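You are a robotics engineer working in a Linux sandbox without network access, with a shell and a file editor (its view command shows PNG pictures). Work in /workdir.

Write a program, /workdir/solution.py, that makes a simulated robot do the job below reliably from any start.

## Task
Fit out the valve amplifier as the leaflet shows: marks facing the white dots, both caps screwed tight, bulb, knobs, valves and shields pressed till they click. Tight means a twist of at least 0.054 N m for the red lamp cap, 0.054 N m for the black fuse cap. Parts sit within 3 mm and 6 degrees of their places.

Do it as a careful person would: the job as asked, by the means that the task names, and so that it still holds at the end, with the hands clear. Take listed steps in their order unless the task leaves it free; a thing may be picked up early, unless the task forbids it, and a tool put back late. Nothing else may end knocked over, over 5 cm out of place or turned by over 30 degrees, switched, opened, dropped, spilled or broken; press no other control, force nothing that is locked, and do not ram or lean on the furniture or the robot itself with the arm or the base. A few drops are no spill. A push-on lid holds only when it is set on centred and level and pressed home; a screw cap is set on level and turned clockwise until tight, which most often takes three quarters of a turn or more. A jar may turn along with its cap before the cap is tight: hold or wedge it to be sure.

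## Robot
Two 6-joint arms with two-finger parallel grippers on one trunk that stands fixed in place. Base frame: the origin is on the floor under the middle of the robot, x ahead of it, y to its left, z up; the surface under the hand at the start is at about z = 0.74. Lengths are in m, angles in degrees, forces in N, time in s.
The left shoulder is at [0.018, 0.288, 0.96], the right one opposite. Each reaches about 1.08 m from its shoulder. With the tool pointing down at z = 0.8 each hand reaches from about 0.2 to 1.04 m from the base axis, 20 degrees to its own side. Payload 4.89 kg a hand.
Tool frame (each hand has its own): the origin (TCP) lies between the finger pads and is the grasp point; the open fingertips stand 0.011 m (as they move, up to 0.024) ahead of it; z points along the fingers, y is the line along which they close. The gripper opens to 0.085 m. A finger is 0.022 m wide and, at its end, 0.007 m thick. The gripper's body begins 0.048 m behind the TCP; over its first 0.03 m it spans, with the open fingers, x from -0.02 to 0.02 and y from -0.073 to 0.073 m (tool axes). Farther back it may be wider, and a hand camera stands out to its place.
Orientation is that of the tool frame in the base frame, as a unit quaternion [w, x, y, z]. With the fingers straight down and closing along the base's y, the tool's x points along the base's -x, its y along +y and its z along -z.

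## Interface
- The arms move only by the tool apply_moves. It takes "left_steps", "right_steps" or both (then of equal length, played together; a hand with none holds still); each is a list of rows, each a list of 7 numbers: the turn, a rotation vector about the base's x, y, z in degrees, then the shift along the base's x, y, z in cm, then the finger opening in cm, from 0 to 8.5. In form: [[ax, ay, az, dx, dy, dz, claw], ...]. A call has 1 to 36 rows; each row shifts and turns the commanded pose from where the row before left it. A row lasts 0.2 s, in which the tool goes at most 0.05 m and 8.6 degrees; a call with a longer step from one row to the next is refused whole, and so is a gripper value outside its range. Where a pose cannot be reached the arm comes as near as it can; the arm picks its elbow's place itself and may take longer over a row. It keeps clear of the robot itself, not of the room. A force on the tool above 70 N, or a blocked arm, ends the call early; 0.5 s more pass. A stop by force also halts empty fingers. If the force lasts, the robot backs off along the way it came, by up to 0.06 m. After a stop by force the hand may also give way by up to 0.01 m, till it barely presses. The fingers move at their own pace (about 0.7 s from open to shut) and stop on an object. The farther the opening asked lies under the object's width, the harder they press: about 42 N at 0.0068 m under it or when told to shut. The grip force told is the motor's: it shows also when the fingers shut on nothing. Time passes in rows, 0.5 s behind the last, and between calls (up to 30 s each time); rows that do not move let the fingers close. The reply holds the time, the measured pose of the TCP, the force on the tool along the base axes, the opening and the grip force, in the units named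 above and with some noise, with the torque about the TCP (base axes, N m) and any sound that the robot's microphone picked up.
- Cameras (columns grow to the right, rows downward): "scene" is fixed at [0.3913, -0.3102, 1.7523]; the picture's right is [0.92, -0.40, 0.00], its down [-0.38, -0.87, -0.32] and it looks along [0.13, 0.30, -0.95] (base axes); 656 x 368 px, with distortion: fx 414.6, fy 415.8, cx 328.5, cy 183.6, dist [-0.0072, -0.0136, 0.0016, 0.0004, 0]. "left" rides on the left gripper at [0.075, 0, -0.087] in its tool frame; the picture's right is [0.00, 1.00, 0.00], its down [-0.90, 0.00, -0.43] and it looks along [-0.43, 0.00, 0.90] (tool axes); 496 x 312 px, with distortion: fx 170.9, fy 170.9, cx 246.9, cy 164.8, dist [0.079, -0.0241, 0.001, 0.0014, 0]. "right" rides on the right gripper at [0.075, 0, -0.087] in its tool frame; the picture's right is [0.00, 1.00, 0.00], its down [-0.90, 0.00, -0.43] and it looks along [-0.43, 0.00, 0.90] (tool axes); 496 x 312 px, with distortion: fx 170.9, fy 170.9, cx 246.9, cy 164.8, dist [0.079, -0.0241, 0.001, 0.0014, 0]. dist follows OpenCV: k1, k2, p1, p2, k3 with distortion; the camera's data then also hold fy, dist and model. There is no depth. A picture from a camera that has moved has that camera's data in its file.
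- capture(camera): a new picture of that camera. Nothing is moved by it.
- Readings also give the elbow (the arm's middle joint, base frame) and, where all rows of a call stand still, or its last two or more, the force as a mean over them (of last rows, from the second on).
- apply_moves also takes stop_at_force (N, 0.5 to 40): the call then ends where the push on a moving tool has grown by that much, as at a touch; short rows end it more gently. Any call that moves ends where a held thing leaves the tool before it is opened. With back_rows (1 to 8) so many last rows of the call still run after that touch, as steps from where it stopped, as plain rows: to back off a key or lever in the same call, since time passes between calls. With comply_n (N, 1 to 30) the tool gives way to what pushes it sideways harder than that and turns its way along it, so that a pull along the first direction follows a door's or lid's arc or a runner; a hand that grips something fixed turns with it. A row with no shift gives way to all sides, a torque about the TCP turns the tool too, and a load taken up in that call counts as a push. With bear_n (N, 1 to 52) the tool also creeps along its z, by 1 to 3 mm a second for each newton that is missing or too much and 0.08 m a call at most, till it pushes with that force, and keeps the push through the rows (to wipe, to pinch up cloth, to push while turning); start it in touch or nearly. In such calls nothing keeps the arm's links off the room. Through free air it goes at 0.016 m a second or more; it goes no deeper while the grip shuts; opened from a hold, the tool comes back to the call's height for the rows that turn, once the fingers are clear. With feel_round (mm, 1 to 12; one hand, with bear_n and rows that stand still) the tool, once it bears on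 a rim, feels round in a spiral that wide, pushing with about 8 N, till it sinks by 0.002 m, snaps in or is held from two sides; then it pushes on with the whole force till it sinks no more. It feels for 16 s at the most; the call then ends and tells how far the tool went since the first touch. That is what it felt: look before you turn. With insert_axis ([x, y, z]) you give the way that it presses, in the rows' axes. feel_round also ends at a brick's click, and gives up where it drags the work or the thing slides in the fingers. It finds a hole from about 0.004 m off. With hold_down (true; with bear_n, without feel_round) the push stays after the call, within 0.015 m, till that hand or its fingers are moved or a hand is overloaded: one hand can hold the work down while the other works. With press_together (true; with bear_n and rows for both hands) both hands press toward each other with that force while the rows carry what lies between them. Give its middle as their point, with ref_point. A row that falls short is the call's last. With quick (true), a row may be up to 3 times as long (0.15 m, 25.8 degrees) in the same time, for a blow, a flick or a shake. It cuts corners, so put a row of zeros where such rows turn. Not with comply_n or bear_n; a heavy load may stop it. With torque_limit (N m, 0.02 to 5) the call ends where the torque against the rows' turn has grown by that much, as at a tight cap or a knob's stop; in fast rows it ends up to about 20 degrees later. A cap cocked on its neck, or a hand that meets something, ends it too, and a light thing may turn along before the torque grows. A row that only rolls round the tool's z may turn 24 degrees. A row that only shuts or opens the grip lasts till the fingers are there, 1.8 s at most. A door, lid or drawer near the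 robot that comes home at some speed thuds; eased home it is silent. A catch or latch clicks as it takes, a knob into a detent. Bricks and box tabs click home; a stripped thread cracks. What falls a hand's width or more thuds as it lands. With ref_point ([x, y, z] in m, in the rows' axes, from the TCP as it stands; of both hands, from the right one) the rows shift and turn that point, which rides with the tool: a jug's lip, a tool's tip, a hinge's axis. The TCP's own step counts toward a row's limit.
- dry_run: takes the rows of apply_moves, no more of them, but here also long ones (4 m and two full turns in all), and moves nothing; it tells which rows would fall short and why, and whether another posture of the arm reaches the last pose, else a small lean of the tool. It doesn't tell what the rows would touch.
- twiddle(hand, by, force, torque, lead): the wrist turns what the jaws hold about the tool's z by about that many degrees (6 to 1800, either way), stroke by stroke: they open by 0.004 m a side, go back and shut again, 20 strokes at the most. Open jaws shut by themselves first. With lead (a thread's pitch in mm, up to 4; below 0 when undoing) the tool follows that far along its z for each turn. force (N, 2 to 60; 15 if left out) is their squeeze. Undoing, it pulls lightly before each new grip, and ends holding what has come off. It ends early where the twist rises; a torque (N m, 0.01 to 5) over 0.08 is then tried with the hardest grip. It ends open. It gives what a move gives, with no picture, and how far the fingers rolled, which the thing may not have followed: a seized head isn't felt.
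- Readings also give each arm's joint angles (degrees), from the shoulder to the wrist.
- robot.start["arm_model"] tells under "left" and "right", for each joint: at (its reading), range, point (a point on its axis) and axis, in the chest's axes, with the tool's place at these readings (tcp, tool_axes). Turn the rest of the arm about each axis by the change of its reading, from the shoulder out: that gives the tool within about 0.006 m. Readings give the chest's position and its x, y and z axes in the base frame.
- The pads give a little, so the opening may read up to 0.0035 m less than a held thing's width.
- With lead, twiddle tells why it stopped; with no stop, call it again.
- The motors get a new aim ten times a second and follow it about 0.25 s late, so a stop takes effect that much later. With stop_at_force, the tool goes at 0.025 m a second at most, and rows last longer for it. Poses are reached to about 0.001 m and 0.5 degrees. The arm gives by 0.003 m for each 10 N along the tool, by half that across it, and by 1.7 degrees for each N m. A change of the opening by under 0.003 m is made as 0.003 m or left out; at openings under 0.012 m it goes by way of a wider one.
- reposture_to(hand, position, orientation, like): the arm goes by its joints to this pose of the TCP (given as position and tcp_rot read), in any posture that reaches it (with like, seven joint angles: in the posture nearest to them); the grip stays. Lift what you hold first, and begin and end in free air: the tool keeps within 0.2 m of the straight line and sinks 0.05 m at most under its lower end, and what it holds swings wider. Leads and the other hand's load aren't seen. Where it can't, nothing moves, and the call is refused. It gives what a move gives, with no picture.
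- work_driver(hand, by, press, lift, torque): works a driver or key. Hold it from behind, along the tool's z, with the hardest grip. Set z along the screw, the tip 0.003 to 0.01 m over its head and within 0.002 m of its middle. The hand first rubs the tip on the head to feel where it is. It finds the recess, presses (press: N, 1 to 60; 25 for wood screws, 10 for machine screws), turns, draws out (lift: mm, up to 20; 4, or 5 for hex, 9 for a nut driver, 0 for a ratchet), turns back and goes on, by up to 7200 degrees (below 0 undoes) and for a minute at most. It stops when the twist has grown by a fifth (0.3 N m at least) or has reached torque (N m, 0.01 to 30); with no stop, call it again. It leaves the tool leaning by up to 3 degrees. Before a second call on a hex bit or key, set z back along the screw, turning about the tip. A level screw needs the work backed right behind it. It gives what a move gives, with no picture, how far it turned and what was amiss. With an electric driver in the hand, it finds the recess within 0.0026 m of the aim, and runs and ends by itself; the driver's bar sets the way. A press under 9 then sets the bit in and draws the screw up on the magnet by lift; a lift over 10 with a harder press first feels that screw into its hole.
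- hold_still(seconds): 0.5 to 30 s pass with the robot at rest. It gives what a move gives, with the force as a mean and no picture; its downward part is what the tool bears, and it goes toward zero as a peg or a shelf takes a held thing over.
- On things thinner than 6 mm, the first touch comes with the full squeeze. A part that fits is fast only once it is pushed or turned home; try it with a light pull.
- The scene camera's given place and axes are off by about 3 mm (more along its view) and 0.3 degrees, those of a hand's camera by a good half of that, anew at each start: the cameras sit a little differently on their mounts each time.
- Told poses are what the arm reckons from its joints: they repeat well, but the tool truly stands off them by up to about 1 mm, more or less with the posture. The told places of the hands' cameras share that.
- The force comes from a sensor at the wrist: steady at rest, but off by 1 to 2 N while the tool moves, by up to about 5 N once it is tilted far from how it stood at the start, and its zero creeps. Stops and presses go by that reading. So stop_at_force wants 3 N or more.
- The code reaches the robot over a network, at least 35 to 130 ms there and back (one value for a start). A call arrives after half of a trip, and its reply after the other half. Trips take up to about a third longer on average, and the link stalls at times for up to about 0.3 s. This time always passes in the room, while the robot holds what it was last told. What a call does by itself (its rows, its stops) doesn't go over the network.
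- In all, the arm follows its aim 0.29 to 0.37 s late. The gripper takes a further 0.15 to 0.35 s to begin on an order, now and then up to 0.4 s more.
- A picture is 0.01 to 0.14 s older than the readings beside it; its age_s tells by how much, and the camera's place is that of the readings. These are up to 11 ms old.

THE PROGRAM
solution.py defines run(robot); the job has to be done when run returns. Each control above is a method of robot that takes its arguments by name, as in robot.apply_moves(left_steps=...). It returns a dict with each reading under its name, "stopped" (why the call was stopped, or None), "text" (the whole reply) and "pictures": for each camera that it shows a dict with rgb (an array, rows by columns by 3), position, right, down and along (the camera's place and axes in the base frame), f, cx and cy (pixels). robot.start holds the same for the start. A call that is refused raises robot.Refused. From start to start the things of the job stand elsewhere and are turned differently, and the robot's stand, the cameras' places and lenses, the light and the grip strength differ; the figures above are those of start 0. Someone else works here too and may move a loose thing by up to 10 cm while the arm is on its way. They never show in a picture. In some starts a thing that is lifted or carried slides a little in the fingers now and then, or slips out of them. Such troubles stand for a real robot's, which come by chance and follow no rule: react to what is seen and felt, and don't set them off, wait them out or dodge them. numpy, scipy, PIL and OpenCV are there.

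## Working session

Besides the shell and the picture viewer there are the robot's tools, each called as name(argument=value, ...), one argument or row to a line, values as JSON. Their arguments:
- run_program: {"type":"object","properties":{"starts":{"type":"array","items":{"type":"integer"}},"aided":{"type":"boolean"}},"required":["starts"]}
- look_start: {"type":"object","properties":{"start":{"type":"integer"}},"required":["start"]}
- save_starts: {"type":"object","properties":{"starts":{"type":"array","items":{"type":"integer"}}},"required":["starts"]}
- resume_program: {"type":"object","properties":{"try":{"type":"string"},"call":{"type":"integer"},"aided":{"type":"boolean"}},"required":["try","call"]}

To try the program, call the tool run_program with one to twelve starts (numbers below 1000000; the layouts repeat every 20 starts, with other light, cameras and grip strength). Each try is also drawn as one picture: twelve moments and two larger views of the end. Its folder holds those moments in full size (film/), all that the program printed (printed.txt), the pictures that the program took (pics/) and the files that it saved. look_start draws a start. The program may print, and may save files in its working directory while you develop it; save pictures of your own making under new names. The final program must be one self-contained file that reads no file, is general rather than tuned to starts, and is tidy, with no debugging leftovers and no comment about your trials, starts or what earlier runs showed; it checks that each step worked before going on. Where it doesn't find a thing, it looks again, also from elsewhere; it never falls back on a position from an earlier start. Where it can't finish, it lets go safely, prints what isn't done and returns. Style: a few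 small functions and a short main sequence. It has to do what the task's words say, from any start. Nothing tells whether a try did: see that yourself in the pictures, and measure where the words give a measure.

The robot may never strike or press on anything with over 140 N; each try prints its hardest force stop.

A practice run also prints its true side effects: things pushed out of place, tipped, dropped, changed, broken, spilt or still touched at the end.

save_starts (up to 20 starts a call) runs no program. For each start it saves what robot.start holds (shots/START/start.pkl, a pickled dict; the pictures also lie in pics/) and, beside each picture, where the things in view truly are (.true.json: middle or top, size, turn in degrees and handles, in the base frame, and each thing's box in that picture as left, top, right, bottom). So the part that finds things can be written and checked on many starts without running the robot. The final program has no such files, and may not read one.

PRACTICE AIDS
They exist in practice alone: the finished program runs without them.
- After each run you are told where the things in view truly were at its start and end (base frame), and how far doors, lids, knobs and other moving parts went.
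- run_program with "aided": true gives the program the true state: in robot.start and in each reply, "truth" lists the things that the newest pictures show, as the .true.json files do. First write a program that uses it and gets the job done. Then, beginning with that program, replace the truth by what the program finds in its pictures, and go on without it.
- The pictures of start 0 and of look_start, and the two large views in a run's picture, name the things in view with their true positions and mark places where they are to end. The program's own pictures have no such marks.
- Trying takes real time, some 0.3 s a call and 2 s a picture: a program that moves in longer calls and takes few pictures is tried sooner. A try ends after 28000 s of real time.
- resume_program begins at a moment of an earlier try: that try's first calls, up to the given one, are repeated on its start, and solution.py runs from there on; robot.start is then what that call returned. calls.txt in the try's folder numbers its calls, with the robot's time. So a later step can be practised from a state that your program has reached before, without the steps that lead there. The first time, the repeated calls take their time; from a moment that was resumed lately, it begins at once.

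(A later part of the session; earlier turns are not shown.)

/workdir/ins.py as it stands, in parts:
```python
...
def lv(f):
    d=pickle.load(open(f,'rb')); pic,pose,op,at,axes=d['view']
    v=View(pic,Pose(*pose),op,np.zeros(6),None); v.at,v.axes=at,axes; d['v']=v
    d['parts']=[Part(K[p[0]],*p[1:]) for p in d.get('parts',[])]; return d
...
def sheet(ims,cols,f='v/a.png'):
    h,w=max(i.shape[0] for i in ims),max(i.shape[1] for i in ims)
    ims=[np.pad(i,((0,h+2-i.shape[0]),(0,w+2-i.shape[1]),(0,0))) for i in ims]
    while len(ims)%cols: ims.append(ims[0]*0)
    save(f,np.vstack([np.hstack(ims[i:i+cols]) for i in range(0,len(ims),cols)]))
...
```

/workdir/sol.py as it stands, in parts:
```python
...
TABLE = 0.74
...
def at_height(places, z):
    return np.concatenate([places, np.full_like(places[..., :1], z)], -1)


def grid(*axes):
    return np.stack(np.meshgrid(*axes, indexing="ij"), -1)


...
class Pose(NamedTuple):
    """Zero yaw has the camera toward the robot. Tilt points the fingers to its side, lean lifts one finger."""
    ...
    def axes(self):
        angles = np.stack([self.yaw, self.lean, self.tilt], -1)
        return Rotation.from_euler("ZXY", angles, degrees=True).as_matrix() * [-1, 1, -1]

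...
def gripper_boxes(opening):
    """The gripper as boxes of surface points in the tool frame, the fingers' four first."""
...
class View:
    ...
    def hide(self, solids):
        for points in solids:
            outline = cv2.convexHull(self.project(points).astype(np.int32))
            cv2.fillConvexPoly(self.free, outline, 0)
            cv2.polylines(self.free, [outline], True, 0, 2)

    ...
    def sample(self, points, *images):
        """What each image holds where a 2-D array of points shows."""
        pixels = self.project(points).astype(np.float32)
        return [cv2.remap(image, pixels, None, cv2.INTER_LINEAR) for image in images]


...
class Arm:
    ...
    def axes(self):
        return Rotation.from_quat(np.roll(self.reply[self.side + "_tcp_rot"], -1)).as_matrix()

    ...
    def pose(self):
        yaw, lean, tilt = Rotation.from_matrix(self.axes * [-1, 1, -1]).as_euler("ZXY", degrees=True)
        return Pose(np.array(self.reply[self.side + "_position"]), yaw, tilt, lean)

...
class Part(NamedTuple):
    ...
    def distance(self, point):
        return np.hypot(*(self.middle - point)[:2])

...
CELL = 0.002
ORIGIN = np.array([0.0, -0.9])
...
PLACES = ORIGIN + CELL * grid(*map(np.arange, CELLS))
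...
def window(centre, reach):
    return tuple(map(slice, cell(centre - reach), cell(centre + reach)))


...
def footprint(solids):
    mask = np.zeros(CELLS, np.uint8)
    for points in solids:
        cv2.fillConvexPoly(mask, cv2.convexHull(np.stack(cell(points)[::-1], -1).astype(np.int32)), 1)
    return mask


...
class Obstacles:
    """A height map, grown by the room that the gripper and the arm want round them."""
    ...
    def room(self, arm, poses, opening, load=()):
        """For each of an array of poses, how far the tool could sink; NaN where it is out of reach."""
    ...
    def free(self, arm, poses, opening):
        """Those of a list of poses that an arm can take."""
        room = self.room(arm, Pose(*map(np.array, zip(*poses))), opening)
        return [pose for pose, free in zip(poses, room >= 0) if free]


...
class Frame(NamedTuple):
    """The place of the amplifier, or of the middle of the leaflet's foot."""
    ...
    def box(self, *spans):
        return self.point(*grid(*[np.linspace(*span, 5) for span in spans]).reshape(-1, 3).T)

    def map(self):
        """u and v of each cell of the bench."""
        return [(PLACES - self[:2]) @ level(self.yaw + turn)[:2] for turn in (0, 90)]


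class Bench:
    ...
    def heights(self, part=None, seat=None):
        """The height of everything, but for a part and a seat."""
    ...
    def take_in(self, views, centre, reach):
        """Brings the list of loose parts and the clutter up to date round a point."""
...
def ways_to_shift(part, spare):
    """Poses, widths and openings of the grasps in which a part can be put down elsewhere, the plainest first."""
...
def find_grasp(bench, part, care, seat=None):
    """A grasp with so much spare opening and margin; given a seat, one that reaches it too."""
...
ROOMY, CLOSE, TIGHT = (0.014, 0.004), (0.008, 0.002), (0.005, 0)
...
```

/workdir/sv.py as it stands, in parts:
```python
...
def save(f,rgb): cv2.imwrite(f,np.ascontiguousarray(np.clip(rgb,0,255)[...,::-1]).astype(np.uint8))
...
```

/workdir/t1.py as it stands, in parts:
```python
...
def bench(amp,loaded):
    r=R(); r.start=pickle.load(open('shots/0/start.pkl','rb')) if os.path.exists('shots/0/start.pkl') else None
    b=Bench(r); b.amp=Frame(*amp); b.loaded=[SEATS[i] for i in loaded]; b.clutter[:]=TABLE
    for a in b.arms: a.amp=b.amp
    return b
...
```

run_program(
  starts=[100,101,102,103,104,105,106,107,108,109,110,111],
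)

```text
start 100: the program ran to its end; ended at 2099 s after 869 calls; force stops 0; side effects: none; picture: runs/024_start100/film.png
truly, at the start (base frame, m): mains fuse middle [0.547, -0.242, 0.761], turned -92.0 degrees; small valve middle [0.788, 0.139, 0.75], turned -149.0 degrees; valve shield middle [0.475, -0.303, 0.755], turned 75.0 degrees; small valve middle [0.708, 0.316, 0.75], turned 100.0 degrees; valve shield middle [0.686, -0.191, 0.755], turned 36.0 degrees; small valve middle [0.789, 0.214, 0.75], turned -21.0 degrees; valve shield middle [0.617, -0.321, 0.755], turned 116.0 degrees; power valve middle [0.507, 0.293, 0.755], turned -26.0 degrees; power valve middle [0.44, 0.018, 0.756], turned 106.0 degrees; rectifier valve middle [0.494, 0.195, 0.756], turned -141.0 degrees; cream amplifier knob middle [0.447, -0.078, 0.749], turned -25.0 degrees; black amplifier knob middle [0.646, 0.338, 0.749], turned -120.0 degrees; black amplifier knob middle [0.437, -0.235, 0.749], turned 157.0 degrees; black amplifier knob middle [0.44, 0.243, 0.749], turned 11.0 degrees; cream amplifier knob middle [0.502, -0.129, 0.749], turned -63.0 degrees; pilot bulb middle [0.567, -0.186, 0.745], turned 166.0 degrees
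truly, at the end (base frame, m): small valve middle [0.646, 0.042, 0.818], turned 112.0 degrees; valve shield middle [0.646, 0.088, 0.82], turned 165.0 degrees; small valve middle [0.646, 0.134, 0.818], turned 176.0 degrees; valve shield middle [0.646, 0.042, 0.82], turned -165.0 degrees; small valve middle [0.646, 0.088, 0.818], turned -123.0 degrees; valve shield middle [0.646, 0.134, 0.82], turned -166.0 degrees; power valve middle [0.646, -0.01, 0.833], turned -88.0 degrees; power valve middle [0.646, -0.061, 0.833], turned -88.0 degrees; rectifier valve middle [0.646, -0.114, 0.839], turned -90.0 degrees; cream amplifier knob middle [0.59, 0.136, 0.802], turned -91.0 degrees; black amplifier knob middle [0.59, 0.052, 0.802], turned -90.0 degrees; black amplifier knob middle [0.59, 0.01, 0.802], turned -90.0 degrees; black amplifier knob middle [0.59, 0.094, 0.802], turned -90.0 degrees; cream amplifier knob middle [0.59, -0.032, 0.802], turned -90.0 degrees; red lamp cap middle [0.59, -0.075, 0.81], turned 93.0 degrees; black fuse cap middle [0.59, -0.118, 0.815], turned 93.0 degrees
Trouble: the fuse cap is the wrong way round
Trouble: the shield is the wrong way round
The amplifier is fitted out.

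start 101: the program ran to its end; ended at 2192 s after 894 calls; force stops 0; side effects: none; picture: runs/024_start101/film.png
truly, at the start (base frame, m): small valve middle [0.529, 0.201, 0.75], turned 105.0 degrees; valve shield middle [0.379, 0.001, 0.755], turned 168.0 degrees; small valve middle [0.737, -0.005, 0.75], turned -5.0 degrees; valve shield middle [0.397, -0.154, 0.755], turned 98.0 degrees; small valve middle [0.405, 0.163, 0.75], turned 117.0 degrees; valve shield middle [0.462, -0.159, 0.755], turned 140.0 degrees; power valve middle [0.658, 0.234, 0.756], turned 22.0 degrees; power valve middle [0.752, -0.154, 0.756], turned -9.0 degrees; rectifier valve middle [0.419, 0.082, 0.756], turned -4.0 degrees; cream amplifier knob middle [0.459, -0.338, 0.749], turned 126.0 degrees; black amplifier knob middle [0.761, 0.071, 0.749], turned -133.0 degrees; black amplifier knob middle [0.42, -0.096, 0.749], turned 69.0 degrees; black amplifier knob middle [0.448, -0.239, 0.749], turned -114.0 degrees; cream amplifier knob middle [0.462, 0.007, 0.749], turned 5.0 degrees; pilot bulb middle [0.728, -0.115, 0.745], turned -112.0 degrees; red lamp cap middle [0.543, -0.405, 0.75], turned -27.0 degrees
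truly, at the end (base frame, m): small valve middle [0.596, -0.012, 0.818], turned -123.0 degrees; valve shield middle [0.596, 0.034, 0.82], turned -165.0 degrees; small valve middle [0.596, -0.058, 0.818], turned 127.0 degrees; valve shield middle [0.596, -0.058, 0.82], turned -135.0 degrees; small valve middle [0.596, 0.034, 0.818], turned -166.0 degrees; valve shield middle [0.596, -0.012, 0.82], turned 163.0 degrees; power valve middle [0.596, -0.161, 0.833], turned -91.0 degrees; power valve middle [0.596, -0.11, 0.833], turned -89.0 degrees; rectifier valve middle [0.596, -0.214, 0.839], turned -90.0 degrees; cream amplifier knob middle [0.54, -0.132, 0.802], turned -90.0 degrees; black amplifier knob middle [0.54, -0.048, 0.802], turned -90.0 degrees; black amplifier knob middle [0.54, -0.09, 0.802], turned -90.0 degrees; black amplifier knob middle [0.54, -0.006, 0.802], turned -90.0 degrees; cream amplifier knob middle [0.54, 0.036, 0.802], turned -89.0 degrees; red lamp cap middle [0.54, -0.175, 0.81], turned 96.0 degrees; black fuse cap middle [0.54, -0.218, 0.815], turned 95.0 degrees
Trouble: the fuse cap is the wrong way round
Trouble: the shield is the wrong way round
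Trouble: the shield is the wrong way round
Trouble: the shield is the wrong way round
The amplifier is fitted out.

start 102: the program ran to its end; ended at 2070 s after 832 calls; force stops 0; side effects: none; picture: runs/024_start102/film.png
truly, at the start (base frame, m): mains fuse middle [0.498, -0.223, 0.761], turned -95.0 degrees; small valve middle [0.587, 0.267, 0.75], turned -25.0 degrees; valve shield middle [0.625, -0.244, 0.755], turned -65.0 degrees; small valve middle [0.705, 0.194, 0.75], turned -82.0 degrees; valve shield middle [0.411, -0.229, 0.755], turned 8.0 degrees; small valve middle [0.539, 0.124, 0.75], turned -174.0 degrees; valve shield middle [0.701, -0.254, 0.755], turned -148.0 degrees; power valve middle [0.414, 0.232, 0.756], turned 114.0 degrees; power valve middle [0.381, 0.032, 0.756], turned 131.0 degrees; rectifier valve middle [0.386, -0.128, 0.756], turned -78.0 degrees; cream amplifier knob middle [0.455, -0.095, 0.749], turned 162.0 degrees; black amplifier knob middle [0.448, -0.151, 0.749], turned 153.0 degrees; black amplifier knob middle [0.544, -0.315, 0.749], turned -165.0 degrees; black amplifier knob middle [0.463, -0.005, 0.749], turned 141.0 degrees; cream amplifier knob middle [0.731, -0.156, 0.749], turned 35.0 degrees; pilot bulb middle [0.398, -0.348, 0.745], turned -69.0 degrees
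truly, at the end (base frame, m): small valve middle [0.596, 0.038, 0.818], turned -160.0 degrees; valve shield middle [0.625, -0.244, 0.755], turned -65.0 degrees; small valve middle [0.596, 0.084, 0.818], turned -103.0 degrees; valve shield middle [0.596, 0.084, 0.82], turned -179.0 degrees; small valve middle [0.539, 0.124, 0.75], turned -174.0 degrees; valve shield middle [0.596, 0.038, 0.82], turned -169.0 degrees; power valve middle [0.596, -0.111, 0.833], turned -89.0 degrees; power valve middle [0.596, -0.06, 0.833], turned -89.0 degrees; rectifier valve middle [0.596, -0.164, 0.839], turned -91.0 degrees; cream amplifier knob middle [0.54, -0.082, 0.802], turned -90.0 degrees; black amplifier knob middle [0.54, -0.04, 0.802], turned -90.0 degrees; black amplifier knob middle [0.54, 0.044, 0.802], turned -90.0 degrees; black amplifier knob middle [0.54, 0.002, 0.802], turned -90.0 degrees; cream amplifier knob middle [0.54, 0.086, 0.802], turned -90.0 degrees; red lamp cap middle [0.54, -0.125, 0.81], turned 93.0 degrees; black fuse cap middle [0.54, -0.168, 0.815], turned 115.0 degrees
Trouble: the small valve is out of reach
Trouble: the small valve is out of reach
Trouble: the small valve is out of reach
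Trouble: no small valve could be picked up
Trouble: no small valve could be picked up
Trouble: no small valve could be picked up
Trouble: no small valve could be picked up
Trouble: no small valve could be picked up
Trouble: the shield is the wrong way round
Not done: small valve, shield

start 103: the program ran to its end; ended at 1920 s after 803 calls; force stops 0; side effects: none; picture: runs/024_start103/film.png
truly, at the start (base frame, m): mains fuse middle [0.605, -0.229, 0.761], turned -109.0 degrees; small valve middle [0.445, -0.08, 0.75], turned -127.0 degrees; valve shield middle [0.498, -0.074, 0.755], turned -114.0 degrees; small valve middle [0.485, 0.27, 0.75], turned -6.0 degrees; valve shield middle [0.794, -0.009, 0.755], turned 154.0 degrees; small valve middle [0.682, 0.221, 0.778], turned -90.0 degrees; valve shield middle [0.656, -0.316, 0.755], turned -28.0 degrees; power valve middle [0.798, 0.121, 0.756], turned -85.0 degrees; power valve middle [0.741, 0.288, 0.756], turned 133.0 degrees; rectifier valve middle [0.745, 0.18, 0.756], turned -105.0 degrees; cream amplifier knob middle [0.559, -0.33, 0.749], turned -57.0 degrees; black amplifier knob middle [0.584, 0.293, 0.749], turned 119.0 degrees; black amplifier knob middle [0.547, -0.247, 0.749], turned -24.0 degrees; black amplifier knob middle [0.485, 0.142, 0.749], turned 69.0 degrees; cream amplifier knob middle [0.523, 0.087, 0.749], turned -84.0 degrees; pilot bulb middle [0.781, -0.179, 0.745], turned -5.0 degrees
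truly, at the end (base frame, m): small valve middle [0.646, -0.008, 0.818], turned -176.0 degrees; valve shield middle [0.646, 0.038, 0.82], turned 165.0 degrees; small valve middle [0.646, 0.038, 0.818], turned -177.0 degrees; valve shield middle [0.646, -0.008, 0.82], turned 165.0 degrees; small valve middle [0.646, 0.084, 0.818], turned -112.0 degrees; valve shield middle [0.646, 0.084, 0.819], turned -175.0 degrees; power valve middle [0.646, -0.06, 0.832], turned -90.0 degrees; power valve middle [0.646, -0.111, 0.833], turned -89.0 degrees; rectifier valve middle [0.646, -0.164, 0.839], turned -89.0 degrees; cream amplifier knob middle [0.59, 0.086, 0.802], turned -90.0 degrees; black amplifier knob middle [0.59, 0.044, 0.802], turned -90.0 degrees; black amplifier knob middle [0.59, -0.04, 0.802], turned -91.0 degrees; black amplifier knob middle [0.59, 0.002, 0.802], turned -89.0 degrees; cream amplifier knob middle [0.59, -0.082, 0.802], turned -90.0 degrees; red lamp cap middle [0.59, -0.125, 0.81], turned 92.0 degrees; black fuse cap middle [0.59, -0.168, 0.815], turned 91.0 degrees
Trouble: the fuse cap is the wrong way round
Trouble: the shield is the wrong way round
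Trouble: the shield is the wrong way round
The amplifier is fitted out.

start 104: the program ran to its end; ended at 2154 s after 870 calls; force stops 0; side effects: none; picture: runs/024_start104/film.png
truly, at the start (base frame, m): mains fuse middle [0.841, -0.315, 0.761], turned -65.0 degrees; small valve middle [0.756, 0.329, 0.75], turned 173.0 degrees; valve shield middle [0.555, -0.06, 0.755], turned -101.0 degrees; small valve middle [0.721, 0.349, 0.75], turned -116.0 degrees; valve shield middle [0.61, -0.239, 0.755], turned 155.0 degrees; small valve middle [0.79, 0.266, 0.75], turned 108.0 degrees; valve shield middle [0.83, -0.054, 0.755], turned -86.0 degrees; power valve middle [0.472, 0.015, 0.755], turned -59.0 degrees; power valve middle [0.525, 0.267, 0.756], turned -107.0 degrees; rectifier valve middle [0.504, 0.17, 0.756], turned -84.0 degrees; cream amplifier knob middle [0.508, -0.275, 0.749], turned 157.0 degrees; black amplifier knob middle [0.556, 0.028, 0.749], turned -29.0 degrees; black amplifier knob middle [0.849, 0.061, 0.749], turned -177.0 degrees; black amplifier knob middle [0.491, -0.18, 0.749], turned 137.0 degrees; cream amplifier knob middle [0.768, -0.261, 0.749], turned -123.0 degrees; pilot bulb middle [0.605, -0.335, 0.745], turned -38.0 degrees
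truly, at the end (base frame, m): small valve middle [0.696, 0.038, 0.818], turned -159.0 degrees; valve shield middle [0.696, 0.084, 0.82], turned -105.0 degrees; small valve middle [0.696, -0.008, 0.818], turned 179.0 degrees; valve shield middle [0.696, -0.008, 0.82], turned -166.0 degrees; small valve middle [0.696, 0.084, 0.818], turned 179.0 degrees; valve shield middle [0.696, 0.038, 0.82], turned -164.0 degrees; power valve middle [0.697, -0.111, 0.833], turned -89.0 degrees; power valve middle [0.696, -0.06, 0.833], turned -89.0 degrees; rectifier valve middle [0.696, -0.164, 0.839], turned -90.0 degrees; cream amplifier knob middle [0.64, -0.082, 0.802], turned -90.0 degrees; black amplifier knob middle [0.64, -0.04, 0.802], turned -90.0 degrees; black amplifier knob middle [0.64, 0.044, 0.802], turned -91.0 degrees; black amplifier knob middle [0.64, 0.002, 0.802], turned -90.0 degrees; cream amplifier knob middle [0.64, 0.086, 0.802], turned -89.0 degrees; red lamp cap middle [0.64, -0.125, 0.81], turned 91.0 degrees; black fuse cap middle [0.64, -0.168, 0.815], turned 94.0 degrees
Trouble: the fuse cap is the wrong way round
Trouble: the shield is the wrong way round
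Trouble: the shield is the wrong way round
Trouble: the shield is the wrong way round
The amplifier is fitted out.

start 105: the program ran to its end; ended at 2037 s after 880 calls; force stops 0; side effects: none; picture: runs/024_start105/film.png
truly, at the start (base frame, m): mains fuse middle [0.575, -0.298, 0.761], turned -98.0 degrees; small valve middle [0.62, 0.205, 0.75], turned -121.0 degrees; valve shield middle [0.683, -0.379, 0.755], turned 89.0 degrees; small valve middle [0.748, -0.055, 0.75], turned 38.0 degrees; valve shield middle [0.446, -0.234, 0.755], turned -45.0 degrees; small valve middle [0.658, 0.138, 0.75], turned -102.0 degrees; valve shield middle [0.492, -0.381, 0.755], turned -48.0 degrees; power valve middle [0.383, -0.014, 0.756], turned -146.0 degrees; power valve middle [0.377, 0.059, 0.756], turned -145.0 degrees; rectifier valve middle [0.389, 0.12, 0.756], turned 128.0 degrees; cream amplifier knob middle [0.586, -0.367, 0.749], turned -134.0 degrees; black amplifier knob middle [0.452, -0.132, 0.749], turned -156.0 degrees; black amplifier knob middle [0.389, -0.162, 0.749], turned -165.0 degrees; black amplifier knob middle [0.461, 0.02, 0.749], turned -164.0 degrees; cream amplifier knob middle [0.743, 0.037, 0.749], turned -149.0 degrees; pilot bulb middle [0.409, -0.296, 0.745], turned 175.0 degrees
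truly, at the end (base frame, m): small valve middle [0.596, -0.012, 0.818], turned 145.0 degrees; valve shield middle [0.596, -0.058, 0.82], turned -164.0 degrees; small valve middle [0.596, 0.034, 0.818], turned -124.0 degrees; valve shield middle [0.596, -0.012, 0.82], turned 166.0 degrees; small valve middle [0.596, -0.058, 0.818], turned 108.0 degrees; valve shield middle [0.596, 0.034, 0.82], turned -177.0 degrees; power valve middle [0.596, -0.161, 0.833], turned -90.0 degrees; power valve middle [0.596, -0.11, 0.833], turned -88.0 degrees; rectifier valve middle [0.597, -0.214, 0.839], turned -91.0 degrees; cream amplifier knob middle [0.54, -0.132, 0.802], turned -89.0 degrees; black amplifier knob middle [0.54, -0.048, 0.802], turned -89.0 degrees; black amplifier knob middle [0.54, -0.006, 0.802], turned -90.0 degrees; black amplifier knob middle [0.54, -0.09, 0.802], turned -90.0 degrees; cream amplifier knob middle [0.54, 0.036, 0.802], turned -90.0 degrees; red lamp cap middle [0.54, -0.175, 0.81], turned 92.0 degrees; black fuse cap middle [0.54, -0.218, 0.815], turned 92.0 degrees
The amplifier is fitted out.

start 106: the program ran to its end; ended at 1999 s after 865 calls; force stops 0; side effects: none; picture: runs/024_start106/film.png
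truly, at the start (base frame, m): mains fuse middle [0.563, -0.169, 0.761], turned -96.0 degrees; small valve middle [0.456, 0.027, 0.75], turned -102.0 degrees; valve shield middle [0.684, -0.223, 0.755], turned -125.0 degrees; small valve middle [0.562, 0.379, 0.75], turned 156.0 degrees; valve shield middle [0.765, -0.209, 0.755], turned 169.0 degrees; small valve middle [0.715, 0.394, 0.75], turned -148.0 degrees; valve shield middle [0.485, -0.103, 0.755], turned 69.0 degrees; power valve middle [0.507, 0.089, 0.756], turned 52.0 degrees; power valve middle [0.409, 0.184, 0.755], turned -51.0 degrees; rectifier valve middle [0.73, 0.274, 0.756], turned 47.0 degrees; cream amplifier knob middle [0.458, 0.191, 0.749], turned 13.0 degrees; black amplifier knob middle [0.624, 0.397, 0.749], turned 176.0 degrees; black amplifier knob middle [0.791, -0.087, 0.749], turned 0.0 degrees; black amplifier knob middle [0.779, 0.078, 0.749], turned -117.0 degrees; cream amplifier knob middle [0.516, 0.029, 0.749], turned 95.0 degrees; pilot bulb middle [0.692, -0.163, 0.745], turned 175.0 degrees
truly, at the end (base frame, m): small valve middle [0.645, 0.184, 0.818], turned -170.0 degrees; valve shield middle [0.646, 0.138, 0.82], turned -165.0 degrees; small valve middle [0.645, 0.092, 0.818], turned 170.0 degrees; valve shield middle [0.646, 0.092, 0.82], turned 165.0 degrees; small valve middle [0.646, 0.138, 0.818], turned 178.0 degrees; valve shield middle [0.646, 0.184, 0.82], turned 176.0 degrees; power valve middle [0.646, 0.04, 0.833], turned -90.0 degrees; power valve middle [0.646, -0.011, 0.833], turned -89.0 degrees; rectifier valve middle [0.646, -0.064, 0.839], turned -91.0 degrees; cream amplifier knob middle [0.59, 0.018, 0.802], turned -91.0 degrees; black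 amplifier knob middle [0.59, 0.102, 0.802], turned -90.0 degrees; black amplifier knob middle [0.59, 0.144, 0.802], turned -90.0 degrees; black amplifier knob middle [0.59, 0.06, 0.802], turned -90.0 degrees; cream amplifier knob middle [0.59, 0.186, 0.802], turned -90.0 degrees; red lamp cap middle [0.59, -0.025, 0.81], turned 95.0 degrees; black fuse cap middle [0.59, -0.068, 0.815], turned 92.0 degrees
Trouble: the shield is the wrong way round
Trouble: the shield is the wrong way round
The amplifier is fitted out.

start 107: the program ran to its end; ended at 1920 s after 854 calls; force stops 0; side effects: none; picture: runs/024_start107/film.png
truly, at the start (base frame, m): mains fuse middle [0.564, -0.181, 0.761], turned -68.0 degrees; small valve middle [0.704, 0.364, 0.75], turned 81.0 degrees; valve shield middle [0.419, -0.148, 0.755], turned 96.0 degrees; small valve middle [0.725, 0.312, 0.75], turned -9.0 degrees; valve shield middle [0.44, -0.032, 0.755], turned -26.0 degrees; small valve middle [0.74, 0.161, 0.75], turned -54.0 degrees; valve shield middle [0.863, -0.185, 0.755], turned 136.0 degrees; power valve middle [0.695, 0.42, 0.756], turned 156.0 degrees; power valve middle [0.442, 0.269, 0.756], turned -100.0 degrees; rectifier valve middle [0.408, 0.367, 0.756], turned -128.0 degrees; cream amplifier knob middle [0.747, -0.061, 0.749], turned -176.0 degrees; black amplifier knob middle [0.386, 0.074, 0.749], turned -28.0 degrees; black amplifier knob middle [0.403, 0.204, 0.749], turned -70.0 degrees; black amplifier knob middle [0.45, 0.139, 0.749], turned 18.0 degrees; cream amplifier knob middle [0.369, 0.274, 0.749], turned -88.0 degrees; pilot bulb middle [0.559, -0.09, 0.745], turned -99.0 degrees
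truly, at the end (base frame, m): small valve middle [0.596, 0.234, 0.818], turned 178.0 degrees; valve shield middle [0.596, 0.234, 0.82], turned 176.0 degrees; small valve middle [0.596, 0.188, 0.818], turned 124.0 degrees; valve shield middle [0.596, 0.188, 0.82], turned -180.0 degrees; small valve middle [0.596, 0.142, 0.818], turned 169.0 degrees; valve shield middle [0.596, 0.142, 0.82], turned 165.0 degrees; power valve middle [0.597, 0.039, 0.833], turned -90.0 degrees; power valve middle [0.596, 0.09, 0.832], turned -88.0 degrees; rectifier valve middle [0.596, -0.014, 0.839], turned -89.0 degrees; cream amplifier knob middle [0.54, 0.236, 0.802], turned -90.0 degrees; black amplifier knob middle [0.54, 0.152, 0.802], turned -90.0 degrees; black amplifier knob middle [0.54, 0.194, 0.802], turned -90.0 degrees; black amplifier knob middle [0.54, 0.11, 0.802], turned -91.0 degrees; cream amplifier knob middle [0.54, 0.068, 0.802], turned -90.0 degrees; red lamp cap middle [0.54, 0.025, 0.81], turned 98.0 degrees; black fuse cap middle [0.54, -0.018, 0.815], turned 94.0 degrees
Trouble: the fuse cap is the wrong way round
Trouble: the shield is the wrong way round
The amplifier is fitted out.

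start 108: the program ran to its end; ended at 2167 s after 879 calls; force stops 0; side effects: none; picture: runs/024_start108/film.png
truly, at the start (base frame, m): small valve middle [0.439, 0.329, 0.75], turned 146.0 degrees; valve shield middle [0.491, 0.095, 0.755], turned 174.0 degrees; small valve middle [0.776, 0.379, 0.75], turned 55.0 degrees; valve shield middle [0.6, -0.125, 0.755], turned -175.0 degrees; small valve middle [0.542, 0.444, 0.75], turned 155.0 degrees; valve shield middle [0.734, -0.102, 0.755], turned -10.0 degrees; power valve middle [0.465, 0.383, 0.756], turned 130.0 degrees; power valve middle [0.711, 0.466, 0.756], turned 142.0 degrees; rectifier valve middle [0.481, 0.222, 0.756], turned 6.0 degrees; cream amplifier knob middle [0.543, -0.127, 0.749], turned -133.0 degrees; black amplifier knob middle [0.514, 0.161, 0.749], turned 122.0 degrees; black amplifier knob middle [0.459, -0.04, 0.749], turned 95.0 degrees; black amplifier knob middle [0.773, 0.101, 0.749], turned 76.0 degrees; cream amplifier knob middle [0.464, -0.086, 0.749], turned -163.0 degrees; pilot bulb middle [0.77, -0.007, 0.745], turned 39.0 degrees; red lamp cap middle [0.458, -0.162, 0.75], turned -163.0 degrees
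truly, at the end (base frame, m): small valve middle [0.646, 0.234, 0.818], turned 148.0 degrees; valve shield middle [0.646, 0.234, 0.82], turned -163.0 degrees; small valve middle [0.646, 0.188, 0.818], turned -166.0 degrees; valve shield middle [0.646, 0.188, 0.82], turned -167.0 degrees; small valve middle [0.646, 0.142, 0.818], turned 169.0 degrees; valve shield middle [0.646, 0.142, 0.82], turned 166.0 degrees; power valve middle [0.646, 0.09, 0.833], turned -90.0 degrees; power valve middle [0.646, 0.039, 0.833], turned -89.0 degrees; rectifier valve middle [0.646, -0.014, 0.839], turned -91.0 degrees; cream amplifier knob middle [0.59, 0.236, 0.802], turned -90.0 degrees; black amplifier knob middle [0.59, 0.152, 0.802], turned -90.0 degrees; black amplifier knob middle [0.59, 0.194, 0.802], turned -90.0 degrees; black amplifier knob middle [0.59, 0.11, 0.802], turned -90.0 degrees; cream amplifier knob middle [0.59, 0.068, 0.802], turned -90.0 degrees; red lamp cap middle [0.59, 0.025, 0.81], turned 92.0 degrees; black fuse cap middle [0.59, -0.018, 0.815], turned 89.0 degrees
Trouble: the fingers did not find the bulb
Trouble: the shield is the wrong way round
Trouble: the shield is the wrong way round
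The amplifier is fitted out.

start 109: the program ran to its end; ended at 2771 s after 1174 calls; force stops 0; side effects: none; picture: runs/024_start109/film.png
truly, at the start (base frame, m): mains fuse middle [0.579, -0.31, 0.761], turned -75.0 degrees; small valve middle [0.471, 0.29, 0.75], turned -119.0 degrees; valve shield middle [0.418, -0.026, 0.755], turned -79.0 degrees; small valve middle [0.735, 0.114, 0.75], turned 169.0 degrees; valve shield middle [0.411, -0.156, 0.755], turned -79.0 degrees; small valve middle [0.399, 0.034, 0.75], turned -38.0 degrees; valve shield middle [0.741, -0.184, 0.755], turned -161.0 degrees; power valve middle [0.74, 0.05, 0.756], turned -169.0 degrees; power valve middle [0.73, 0.209, 0.756], turned 84.0 degrees; rectifier valve middle [0.604, 0.307, 0.756], turned -71.0 degrees; cream amplifier knob middle [0.597, -0.233, 0.749], turned 125.0 degrees; black amplifier knob middle [0.45, -0.212, 0.749], turned -105.0 degrees; black amplifier knob middle [0.742, -0.011, 0.749], turned 68.0 degrees; black amplifier knob middle [0.417, 0.236, 0.749], turned -99.0 degrees; cream amplifier knob middle [0.476, 0.189, 0.749], turned -42.0 degrees; pilot bulb middle [0.75, -0.273, 0.745], turned -82.0 degrees
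truly, at the end (base frame, m): small valve middle [0.596, 0.084, 0.818], turned 179.0 degrees; valve shield middle [0.596, 0.084, 0.82], turned 105.0 degrees; small valve middle [0.596, -0.008, 0.818], turned -168.0 degrees; valve shield middle [0.596, 0.038, 0.82], turned 136.0 degrees; small valve middle [0.596, 0.038, 0.818], turned -169.0 degrees; valve shield middle [0.596, -0.008, 0.82], turned -165.0 degrees; power valve middle [0.596, -0.06, 0.833], turned -90.0 degrees; power valve middle [0.598, -0.111, 0.833], turned -90.0 degrees; rectifier valve middle [0.596, -0.164, 0.839], turned -90.0 degrees; cream amplifier knob middle [0.54, -0.082, 0.802], turned -90.0 degrees; black amplifier knob middle [0.54, 0.002, 0.802], turned -90.0 degrees; black amplifier knob middle [0.54, -0.04, 0.802], turned -89.0 degrees; black amplifier knob middle [0.54, 0.044, 0.802], turned -90.0 degrees; cream amplifier knob middle [0.54, 0.086, 0.802], turned -91.0 degrees; red lamp cap middle [0.54, -0.125, 0.81], turned 91.0 degrees; black fuse cap middle [0.54, -0.168, 0.815], turned 91.0 degrees
Trouble: the black knob does not point at its dot
Trouble: the shield is the wrong way round
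Trouble: the shield did not click
Trouble: the shield is the wrong way round
Trouble: the rectifier has left the fingers
The amplifier is fitted out.

start 110: the program ran to its end; ended at 1952 s after 827 calls; force stops 0; side effects: none; picture: runs/024_start110/film.png
truly, at the start (base frame, m): mains fuse middle [0.69, -0.365, 0.761], turned -112.0 degrees; small valve middle [0.657, 0.231, 0.75], turned -6.0 degrees; valve shield middle [0.505, -0.236, 0.755], turned -176.0 degrees; small valve middle [0.613, 0.247, 0.75], turned 117.0 degrees; valve shield middle [0.503, -0.144, 0.755], turned -36.0 degrees; small valve middle [0.474, 0.061, 0.75], turned 70.0 degrees; valve shield middle [0.496, -0.299, 0.755], turned 101.0 degrees; power valve middle [0.542, 0.194, 0.755], turned 167.0 degrees; power valve middle [0.506, 0.119, 0.755], turned 160.0 degrees; rectifier valve middle [0.836, 0.107, 0.756], turned -70.0 degrees; cream amplifier knob middle [0.842, -0.096, 0.749], turned -173.0 degrees; black amplifier knob middle [0.832, -0.152, 0.749], turned -18.0 degrees; black amplifier knob middle [0.568, -0.105, 0.749], turned -111.0 degrees; black amplifier knob middle [0.567, -0.215, 0.749], turned 140.0 degrees; cream amplifier knob middle [0.53, -0.391, 0.749], turned 91.0 degrees; pilot bulb middle [0.845, -0.353, 0.745], turned -77.0 degrees
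truly, at the end (base frame, m): small valve middle [0.696, -0.012, 0.818], turned -142.0 degrees; valve shield middle [0.696, -0.012, 0.82], turned -165.0 degrees; small valve middle [0.696, 0.034, 0.818], turned -145.0 degrees; valve shield middle [0.696, 0.034, 0.82], turned -169.0 degrees; small valve middle [0.696, -0.058, 0.818], turned -167.0 degrees; valve shield middle [0.696, -0.058, 0.82], turned -167.0 degrees; power valve middle [0.696, -0.161, 0.833], turned -87.0 degrees; power valve middle [0.696, -0.11, 0.832], turned -90.0 degrees; rectifier valve middle [0.696, -0.214, 0.838], turned -89.0 degrees; cream amplifier knob middle [0.64, -0.132, 0.802], turned -90.0 degrees; black amplifier knob middle [0.64, -0.09, 0.802], turned -90.0 degrees; black amplifier knob middle [0.64, -0.048, 0.802], turned -90.0 degrees; black amplifier knob middle [0.64, -0.006, 0.802], turned -90.0 degrees; cream amplifier knob middle [0.64, 0.036, 0.802], turned -90.0 degrees; red lamp cap middle [0.64, -0.175, 0.81], turned 92.0 degrees; black fuse cap middle [0.64, -0.218, 0.815], turned 91.0 degrees
Trouble: the fuse cap is the wrong way round
Trouble: the shield is the wrong way round
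Trouble: the shield is the wrong way round
The amplifier is fitted out.

start 111: the program ran to its end; ended at 2104 s after 846 calls; force stops 0; side effects: none; picture: runs/024_start111/film.png
truly, at the start (base frame, m): small valve middle [0.797, 0.119, 0.75], turned -8.0 degrees; valve shield middle [0.629, -0.195, 0.755], turned -146.0 degrees; small valve middle [0.492, 0.34, 0.75], turned -135.0 degrees; valve shield middle [0.815, -0.113, 0.755], turned -168.0 degrees; small valve middle [0.757, 0.193, 0.75], turned -163.0 degrees; valve shield middle [0.489, -0.082, 0.755], turned 125.0 degrees; power valve middle [0.64, 0.356, 0.755], turned 30.0 degrees; power valve middle [0.692, 0.341, 0.755], turned 16.0 degrees; rectifier valve middle [0.466, 0.228, 0.757], turned 129.0 degrees; cream amplifier knob middle [0.503, 0.023, 0.749], turned -72.0 degrees; black amplifier knob middle [0.493, 0.109, 0.749], turned -110.0 degrees; black amplifier knob middle [0.688, -0.3, 0.749], turned -109.0 degrees; black amplifier knob middle [0.442, 0.034, 0.749], turned 100.0 degrees; cream amplifier knob middle [0.547, 0.347, 0.749], turned 86.0 degrees; pilot bulb middle [0.819, -0.268, 0.745], turned -170.0 degrees; red lamp cap middle [0.784, 0.007, 0.75], turned 48.0 degrees
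truly, at the end (base frame, m): small valve middle [0.646, 0.042, 0.818], turned 171.0 degrees; valve shield middle [0.646, 0.042, 0.82], turned 179.0 degrees; small valve middle [0.646, 0.134, 0.818], turned 175.0 degrees; valve shield middle [0.646, 0.134, 0.82], turned 165.0 degrees; small valve middle [0.646, 0.088, 0.818], turned 121.0 degrees; valve shield middle [0.646, 0.088, 0.82], turned 179.0 degrees; power valve middle [0.646, -0.01, 0.833], turned -88.0 degrees; power valve middle [0.646, -0.061, 0.833], turned -90.0 degrees; rectifier valve middle [0.646, -0.114, 0.839], turned -91.0 degrees; cream amplifier knob middle [0.59, 0.136, 0.802], turned -90.0 degrees; black amplifier knob middle [0.59, 0.094, 0.802], turned -89.0 degrees; black amplifier knob middle [0.59, 0.052, 0.802], turned -89.0 degrees; black amplifier knob middle [0.59, 0.01, 0.802], turned -90.0 degrees; cream amplifier knob middle [0.59, -0.032, 0.802], turned -90.0 degrees; red lamp cap middle [0.59, -0.075, 0.81], turned 92.0 degrees; black fuse cap middle [0.59, -0.118, 0.815], turned 94.0 degrees
Trouble: the fingers did not find the cream knob
Trouble: the shield is the wrong way round
Trouble: the shield is the wrong way round
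Trouble: the shield is the wrong way round
The amplifier is fitted out.
```

```bash
cd /workdir
for d in runs/*_start2 runs/*_start42 runs/*_start62 runs/*_start22; do [ -f $d/log.txt ] && echo $d && grep -v '^  #' $d/log.txt | grep 'small valve \[\s*0.5[34]' | cut -c1-170 | head -5; done; cat t1.py; ls runs/024_start102/pics | wc -l; grep -n . runs/024_start102/calls.txt | sed -n '1,3p'
```

```text
runs/011_start2
runs/015_start2
INSPECT 8 small valve [0.538 0.127] h185 fit0.68 -> small valve [0.539 0.125] h-175 fit0.72 err[0.2 1. ] yaw-174.0
SURVEY 18 weak: ['small valve [0.539 0.125] h5 fit0.72']
INSPECT 34 small valve [0.539 0.125] h5 fit0.72 -> small valve [0.538 0.124] h-177 fit0.73 err[-1. -0.] yaw-174.0
PICK left small valve [0.538 0.124] h-177 fit0.73 yaw-267 tilt7 open58.0
runs/020_start2
INSPECT 22 small valve [0.542 0.129] h183 fit0.81 -> small valve [0.54  0.129] h-175 fit0.80 err[ 0.5 -3.4] yaw-88.0
ROLL small valve [0.54  0.129] h-175 fit0.80
INSPECT 23 small valve [0.542 0.116] h-175 fit0.80 -> small valve [0.541 0.124] h-179 fit0.81 err[-0.1  0.5] yaw-88.0
PICK left small valve [0.541 0.124] h-179 fit0.81 yaw-269 tilt7 open58.0
runs/022_start42
INSPECT 84 small valve [0.542 0.126] h181 fit0.78 -> small valve [0.538 0.124] h-175 fit0.76 err[-1. -0.] yaw-174.0
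ROLL small valve [0.538 0.124] h-175 fit0.76
INSPECT 85 small valve [0.538 0.124] h-175 fit0.76 -> small valve [0.548 0.124] h7 fit0.68 err[ 8.8 -0.2] yaw-174.0
INSPECT 129 small valve [0.54  0.125] h185 fit0.69 -> small valve [0.528 0.124] h177 fit0.65 err[-11.2   0.1] yaw-174.0
INSPECT 132 small valve [0.541 0.124] h185 fit0.67 -> 
runs/023_start62
INSPECT 172 small valve [0.542 0.127] h185 fit0.73 -> small valve [0.539 0.125] h-175 fit0.79 err[-0.   1.4] yaw-174.0
ROLL small valve [0.539 0.125] h-175 fit0.79
INSPECT 173 small valve [0.539 0.125] h-175 fit0.79 -> small valve [0.528 0.125] h177 fit0.67 err[-10.9   0.5] yaw-174.0
INSPECT 181 small valve [0.542 0.125] h185 fit0.64 -> 
from ins import *
import os
class R: pass
import sol
def bench(amp,loaded):
    r=R(); r.start=pickle.load(open('shots/0/start.pkl','rb')) if os.path.exists('shots/0/start.pkl') else None
    b=Bench(r); b.amp=Frame(*amp); b.loaded=[SEATS[i] for i in loaded]; b.clutter[:]=TABLE
    for a in b.arms: a.amp=b.amp
    return b
if __name__=='__main__':
  for n in (15,16,17):
    for amp in [(0.596,-0.09,0),(0.5967,-0.0893,0.1),(0.6955,0.1105,-.1)]:
        b=bench(amp,range(n+1)); seat=SEATS[n]; k=seat.kind; o=Obstacles(b.heights(seat=seat),0.002)
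        for arm in b.arms:
            poses=[fingers_at(arm.amp.point(seat.u,seat.v,seat.home+k.length-.019),k.width+.009,t) for t in (0,12,-12,25,-25,50,-50,90)]
            print(n,arm.side,(1e3*o.room(arm,Pose(*map(np.array,zip(*poses))),k.width+.009)).round())
326
1:1 4.2 s apply_moves
2:2 6.0 s apply_moves
3:3 6.2 s capture
```

View /workdir/runs/024_start102/film.png

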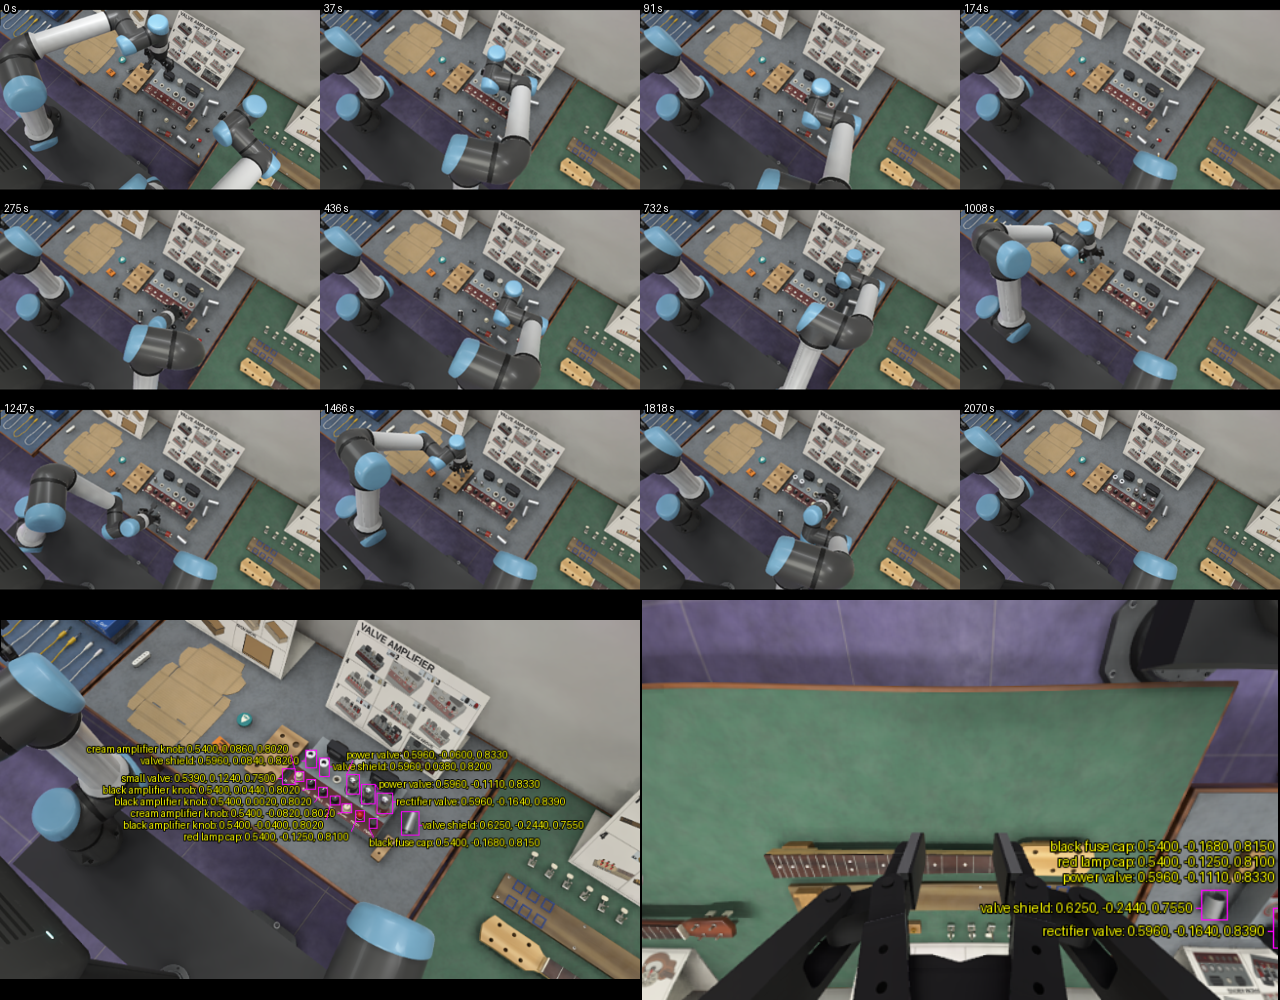

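```bash
cd /workdir && cat > t10.py <<'E'
from t1 import *
d=lv('runs/023_start62/insp_172.pkl'); v=d['v']
save('v/a.png',cv2.resize(v.rgb,None,fx=2,fy=2,interpolation=cv2.INTER_CUBIC))
b=bench(d['amp'],d['loaded']); print(d['amp'],d['loaded'])
p=d['parts'][0]; print(p[1:])
b.parts=[p]
o=Obstacles(b.heights(p),0.0)
for arm in b.arms:
  for w in ways_to_shift(p,.005):
    if w[1]>.04:
        r=o.room(arm,Pose(*map(np.array,zip(w[0]))),w[2]); print(arm.side,np.round(w[0].at,4),round(w[0].yaw),w[0].tilt,(r*1e3).round(1))
E
python3 t10.py
```

```text
(np.float64(0.5957592174366781), np.float64(-0.03938999920460998), np.float64(0.17169664987009267)) [0, 2, 4, 6, 7, 8, 9, 10]
(array([0.53897537, 0.12541421, 0.7504    ]), np.int64(-175), 0, np.float32(0.7904372))
left [0.539  0.1254 0.7616] -85 0 [-48.3]
left [0.539  0.1254 0.7616] -265 0 [-48.3]
left [0.5394 0.1204 0.7616] -85 0 [-48.3]
left [0.5394 0.1204 0.7616] -265 0 [-48.3]
left [0.5385 0.1304 0.7616] -85 0 [2.]
left [0.5385 0.1304 0.7616] -265 0 [2.]
left [0.5392 0.1229 0.7629] -85 7 [-48.2]
left [0.5388 0.1279 0.7629] -265 7 [-45.5]
left [0.5396 0.1179 0.7629] -85 7 [-48.2]
left [0.5392 0.1229 0.7629] -265 7 [-46.1]
left [0.5388 0.1279 0.7629] -85 7 [-13.9]
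left [0.5383 0.1329 0.7629] -265 7 [2.1]
left [0.5394 0.1204 0.7638] -85 14 [-50.8]
left [0.5385 0.1304 0.7638] -265 14 [-42.8]
left [0.5398 0.1155 0.7638] -85 14 [-50.8]
left [0.539  0.1254 0.7638] -265 14 [-43.9]
left [0.539  0.1254 0.7638] -85 14 [-31.7]
left [0.5381 0.1354 0.7638] -265 14 [2.1]
right [0.539  0.1254 0.7616] -85 0 [-48.3]
right [0.539  0.1254 0.7616] -265 0 [-48.3]
right [0.5394 0.1204 0.7616] -85 0 [-48.3]
right [0.5394 0.1204 0.7616] -265 0 [-48.3]
right [0.5385 0.1304 0.7616] -85 0 [2.]
right [0.5385 0.1304 0.7616] -265 0 [2.]
right [0.5392 0.1229 0.7629] -85 7 [-48.2]
right [0.5388 0.1279 0.7629] -265 7 [-45.5]
right [0.5396 0.1179 0.7629] -85 7 [-48.2]
right [0.5392 0.1229 0.7629] -265 7 [-46.1]
right [0.5388 0.1279 0.7629] -85 7 [-13.9]
right [0.5383 0.1329 0.7629] -265 7 [2.1]
right [0.5394 0.1204 0.7638] -85 14 [-50.8]
right [0.5385 0.1304 0.7638] -265 14 [-42.8]
right [0.5398 0.1155 0.7638] -85 14 [-50.8]
right [0.539  0.1254 0.7638] -265 14 [-43.9]
right [0.539  0.1254 0.7638] -85 14 [-31.7]
right [0.5381 0.1354 0.7638] -265 14 [2.1]
```

View /workdir/v/a.png

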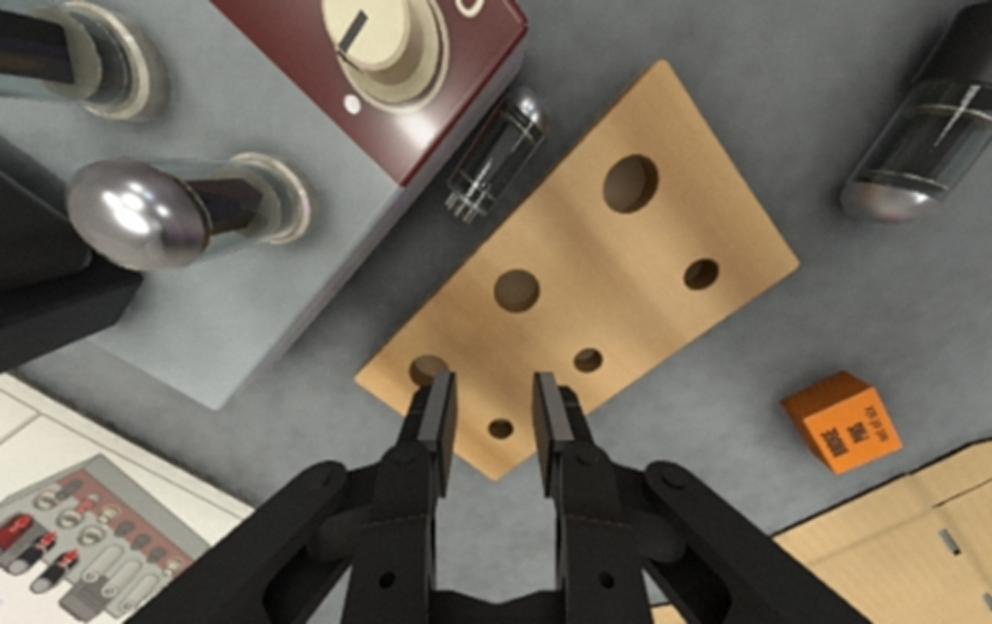

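```bash
cd /workdir && cat > t10.py <<'E'
from t1 import *
def load(f,dropped=()):
    d=lv(f); b=bench(d['amp'],d['loaded']); v=d['v']
    v.free[:]=1; v.hide(v.pose.at + box @ v.pose.axes.T for box in gripper_boxes(round(v.opening, 3))[:9])
    b.leaflet=Frame(b.amp.x+.19,b.amp.y,0); b.dropped=list(dropped)
    m=footprint([b.amp.box((-.24,.2),(-.35,.4),(0,0))]); b.plan.mat=lambda:m
    b.take_in([v],v.at,.11); return d,b,v
if __name__=='__main__':
  ims=[]
  for f in ('runs/023_start62/insp_172.pkl','runs/022_start42/insp_084.pkl'):
    d,b,v=load(f); p=min(b.parts,key=lambda p:p.distance(v.at)); print(p[1:])
    h=b.heights(p); w=window(p.middle,.07); P=PLACES[w]; n=7
    F=grid(*[o+CELL*(s.start+(np.arange(n*(s.stop-s.start))-3)/n) for o,s in zip(ORIGIN,w)])
    for z in (TABLE+.02,):
        im=v.sample(at_height(F,z),v.rgb)[0]*1.3; H=cv2.resize(h[w],None,fx=n,fy=n,interpolation=0)
        im[cv2.morphologyEx(H,cv2.MORPH_GRADIENT,np.ones((2,2)))>.005]=[0,255,0]; ims.append(im[::-1,::-1].clip(0,255))
    print([ (c,bool(find_grasp(b,p,c))) for c in (ROOMY,CLOSE,TIGHT)])
  sheet(ims,2)
E
python3 t10.py
```

```text
(array([0.53896241, 0.12540867, 0.7504    ]), np.int64(185), 0, np.float32(0.79273856))
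[((0.014, 0.004), False), ((0.008, 0.002), False), ((0.005, 0), False)]
(array([0.53783008, 0.12402268, 0.7504    ]), np.int64(185), 0, np.float32(0.7547985))
[((0.014, 0.004), False), ((0.008, 0.002), False), ((0.005, 0), False)]
```

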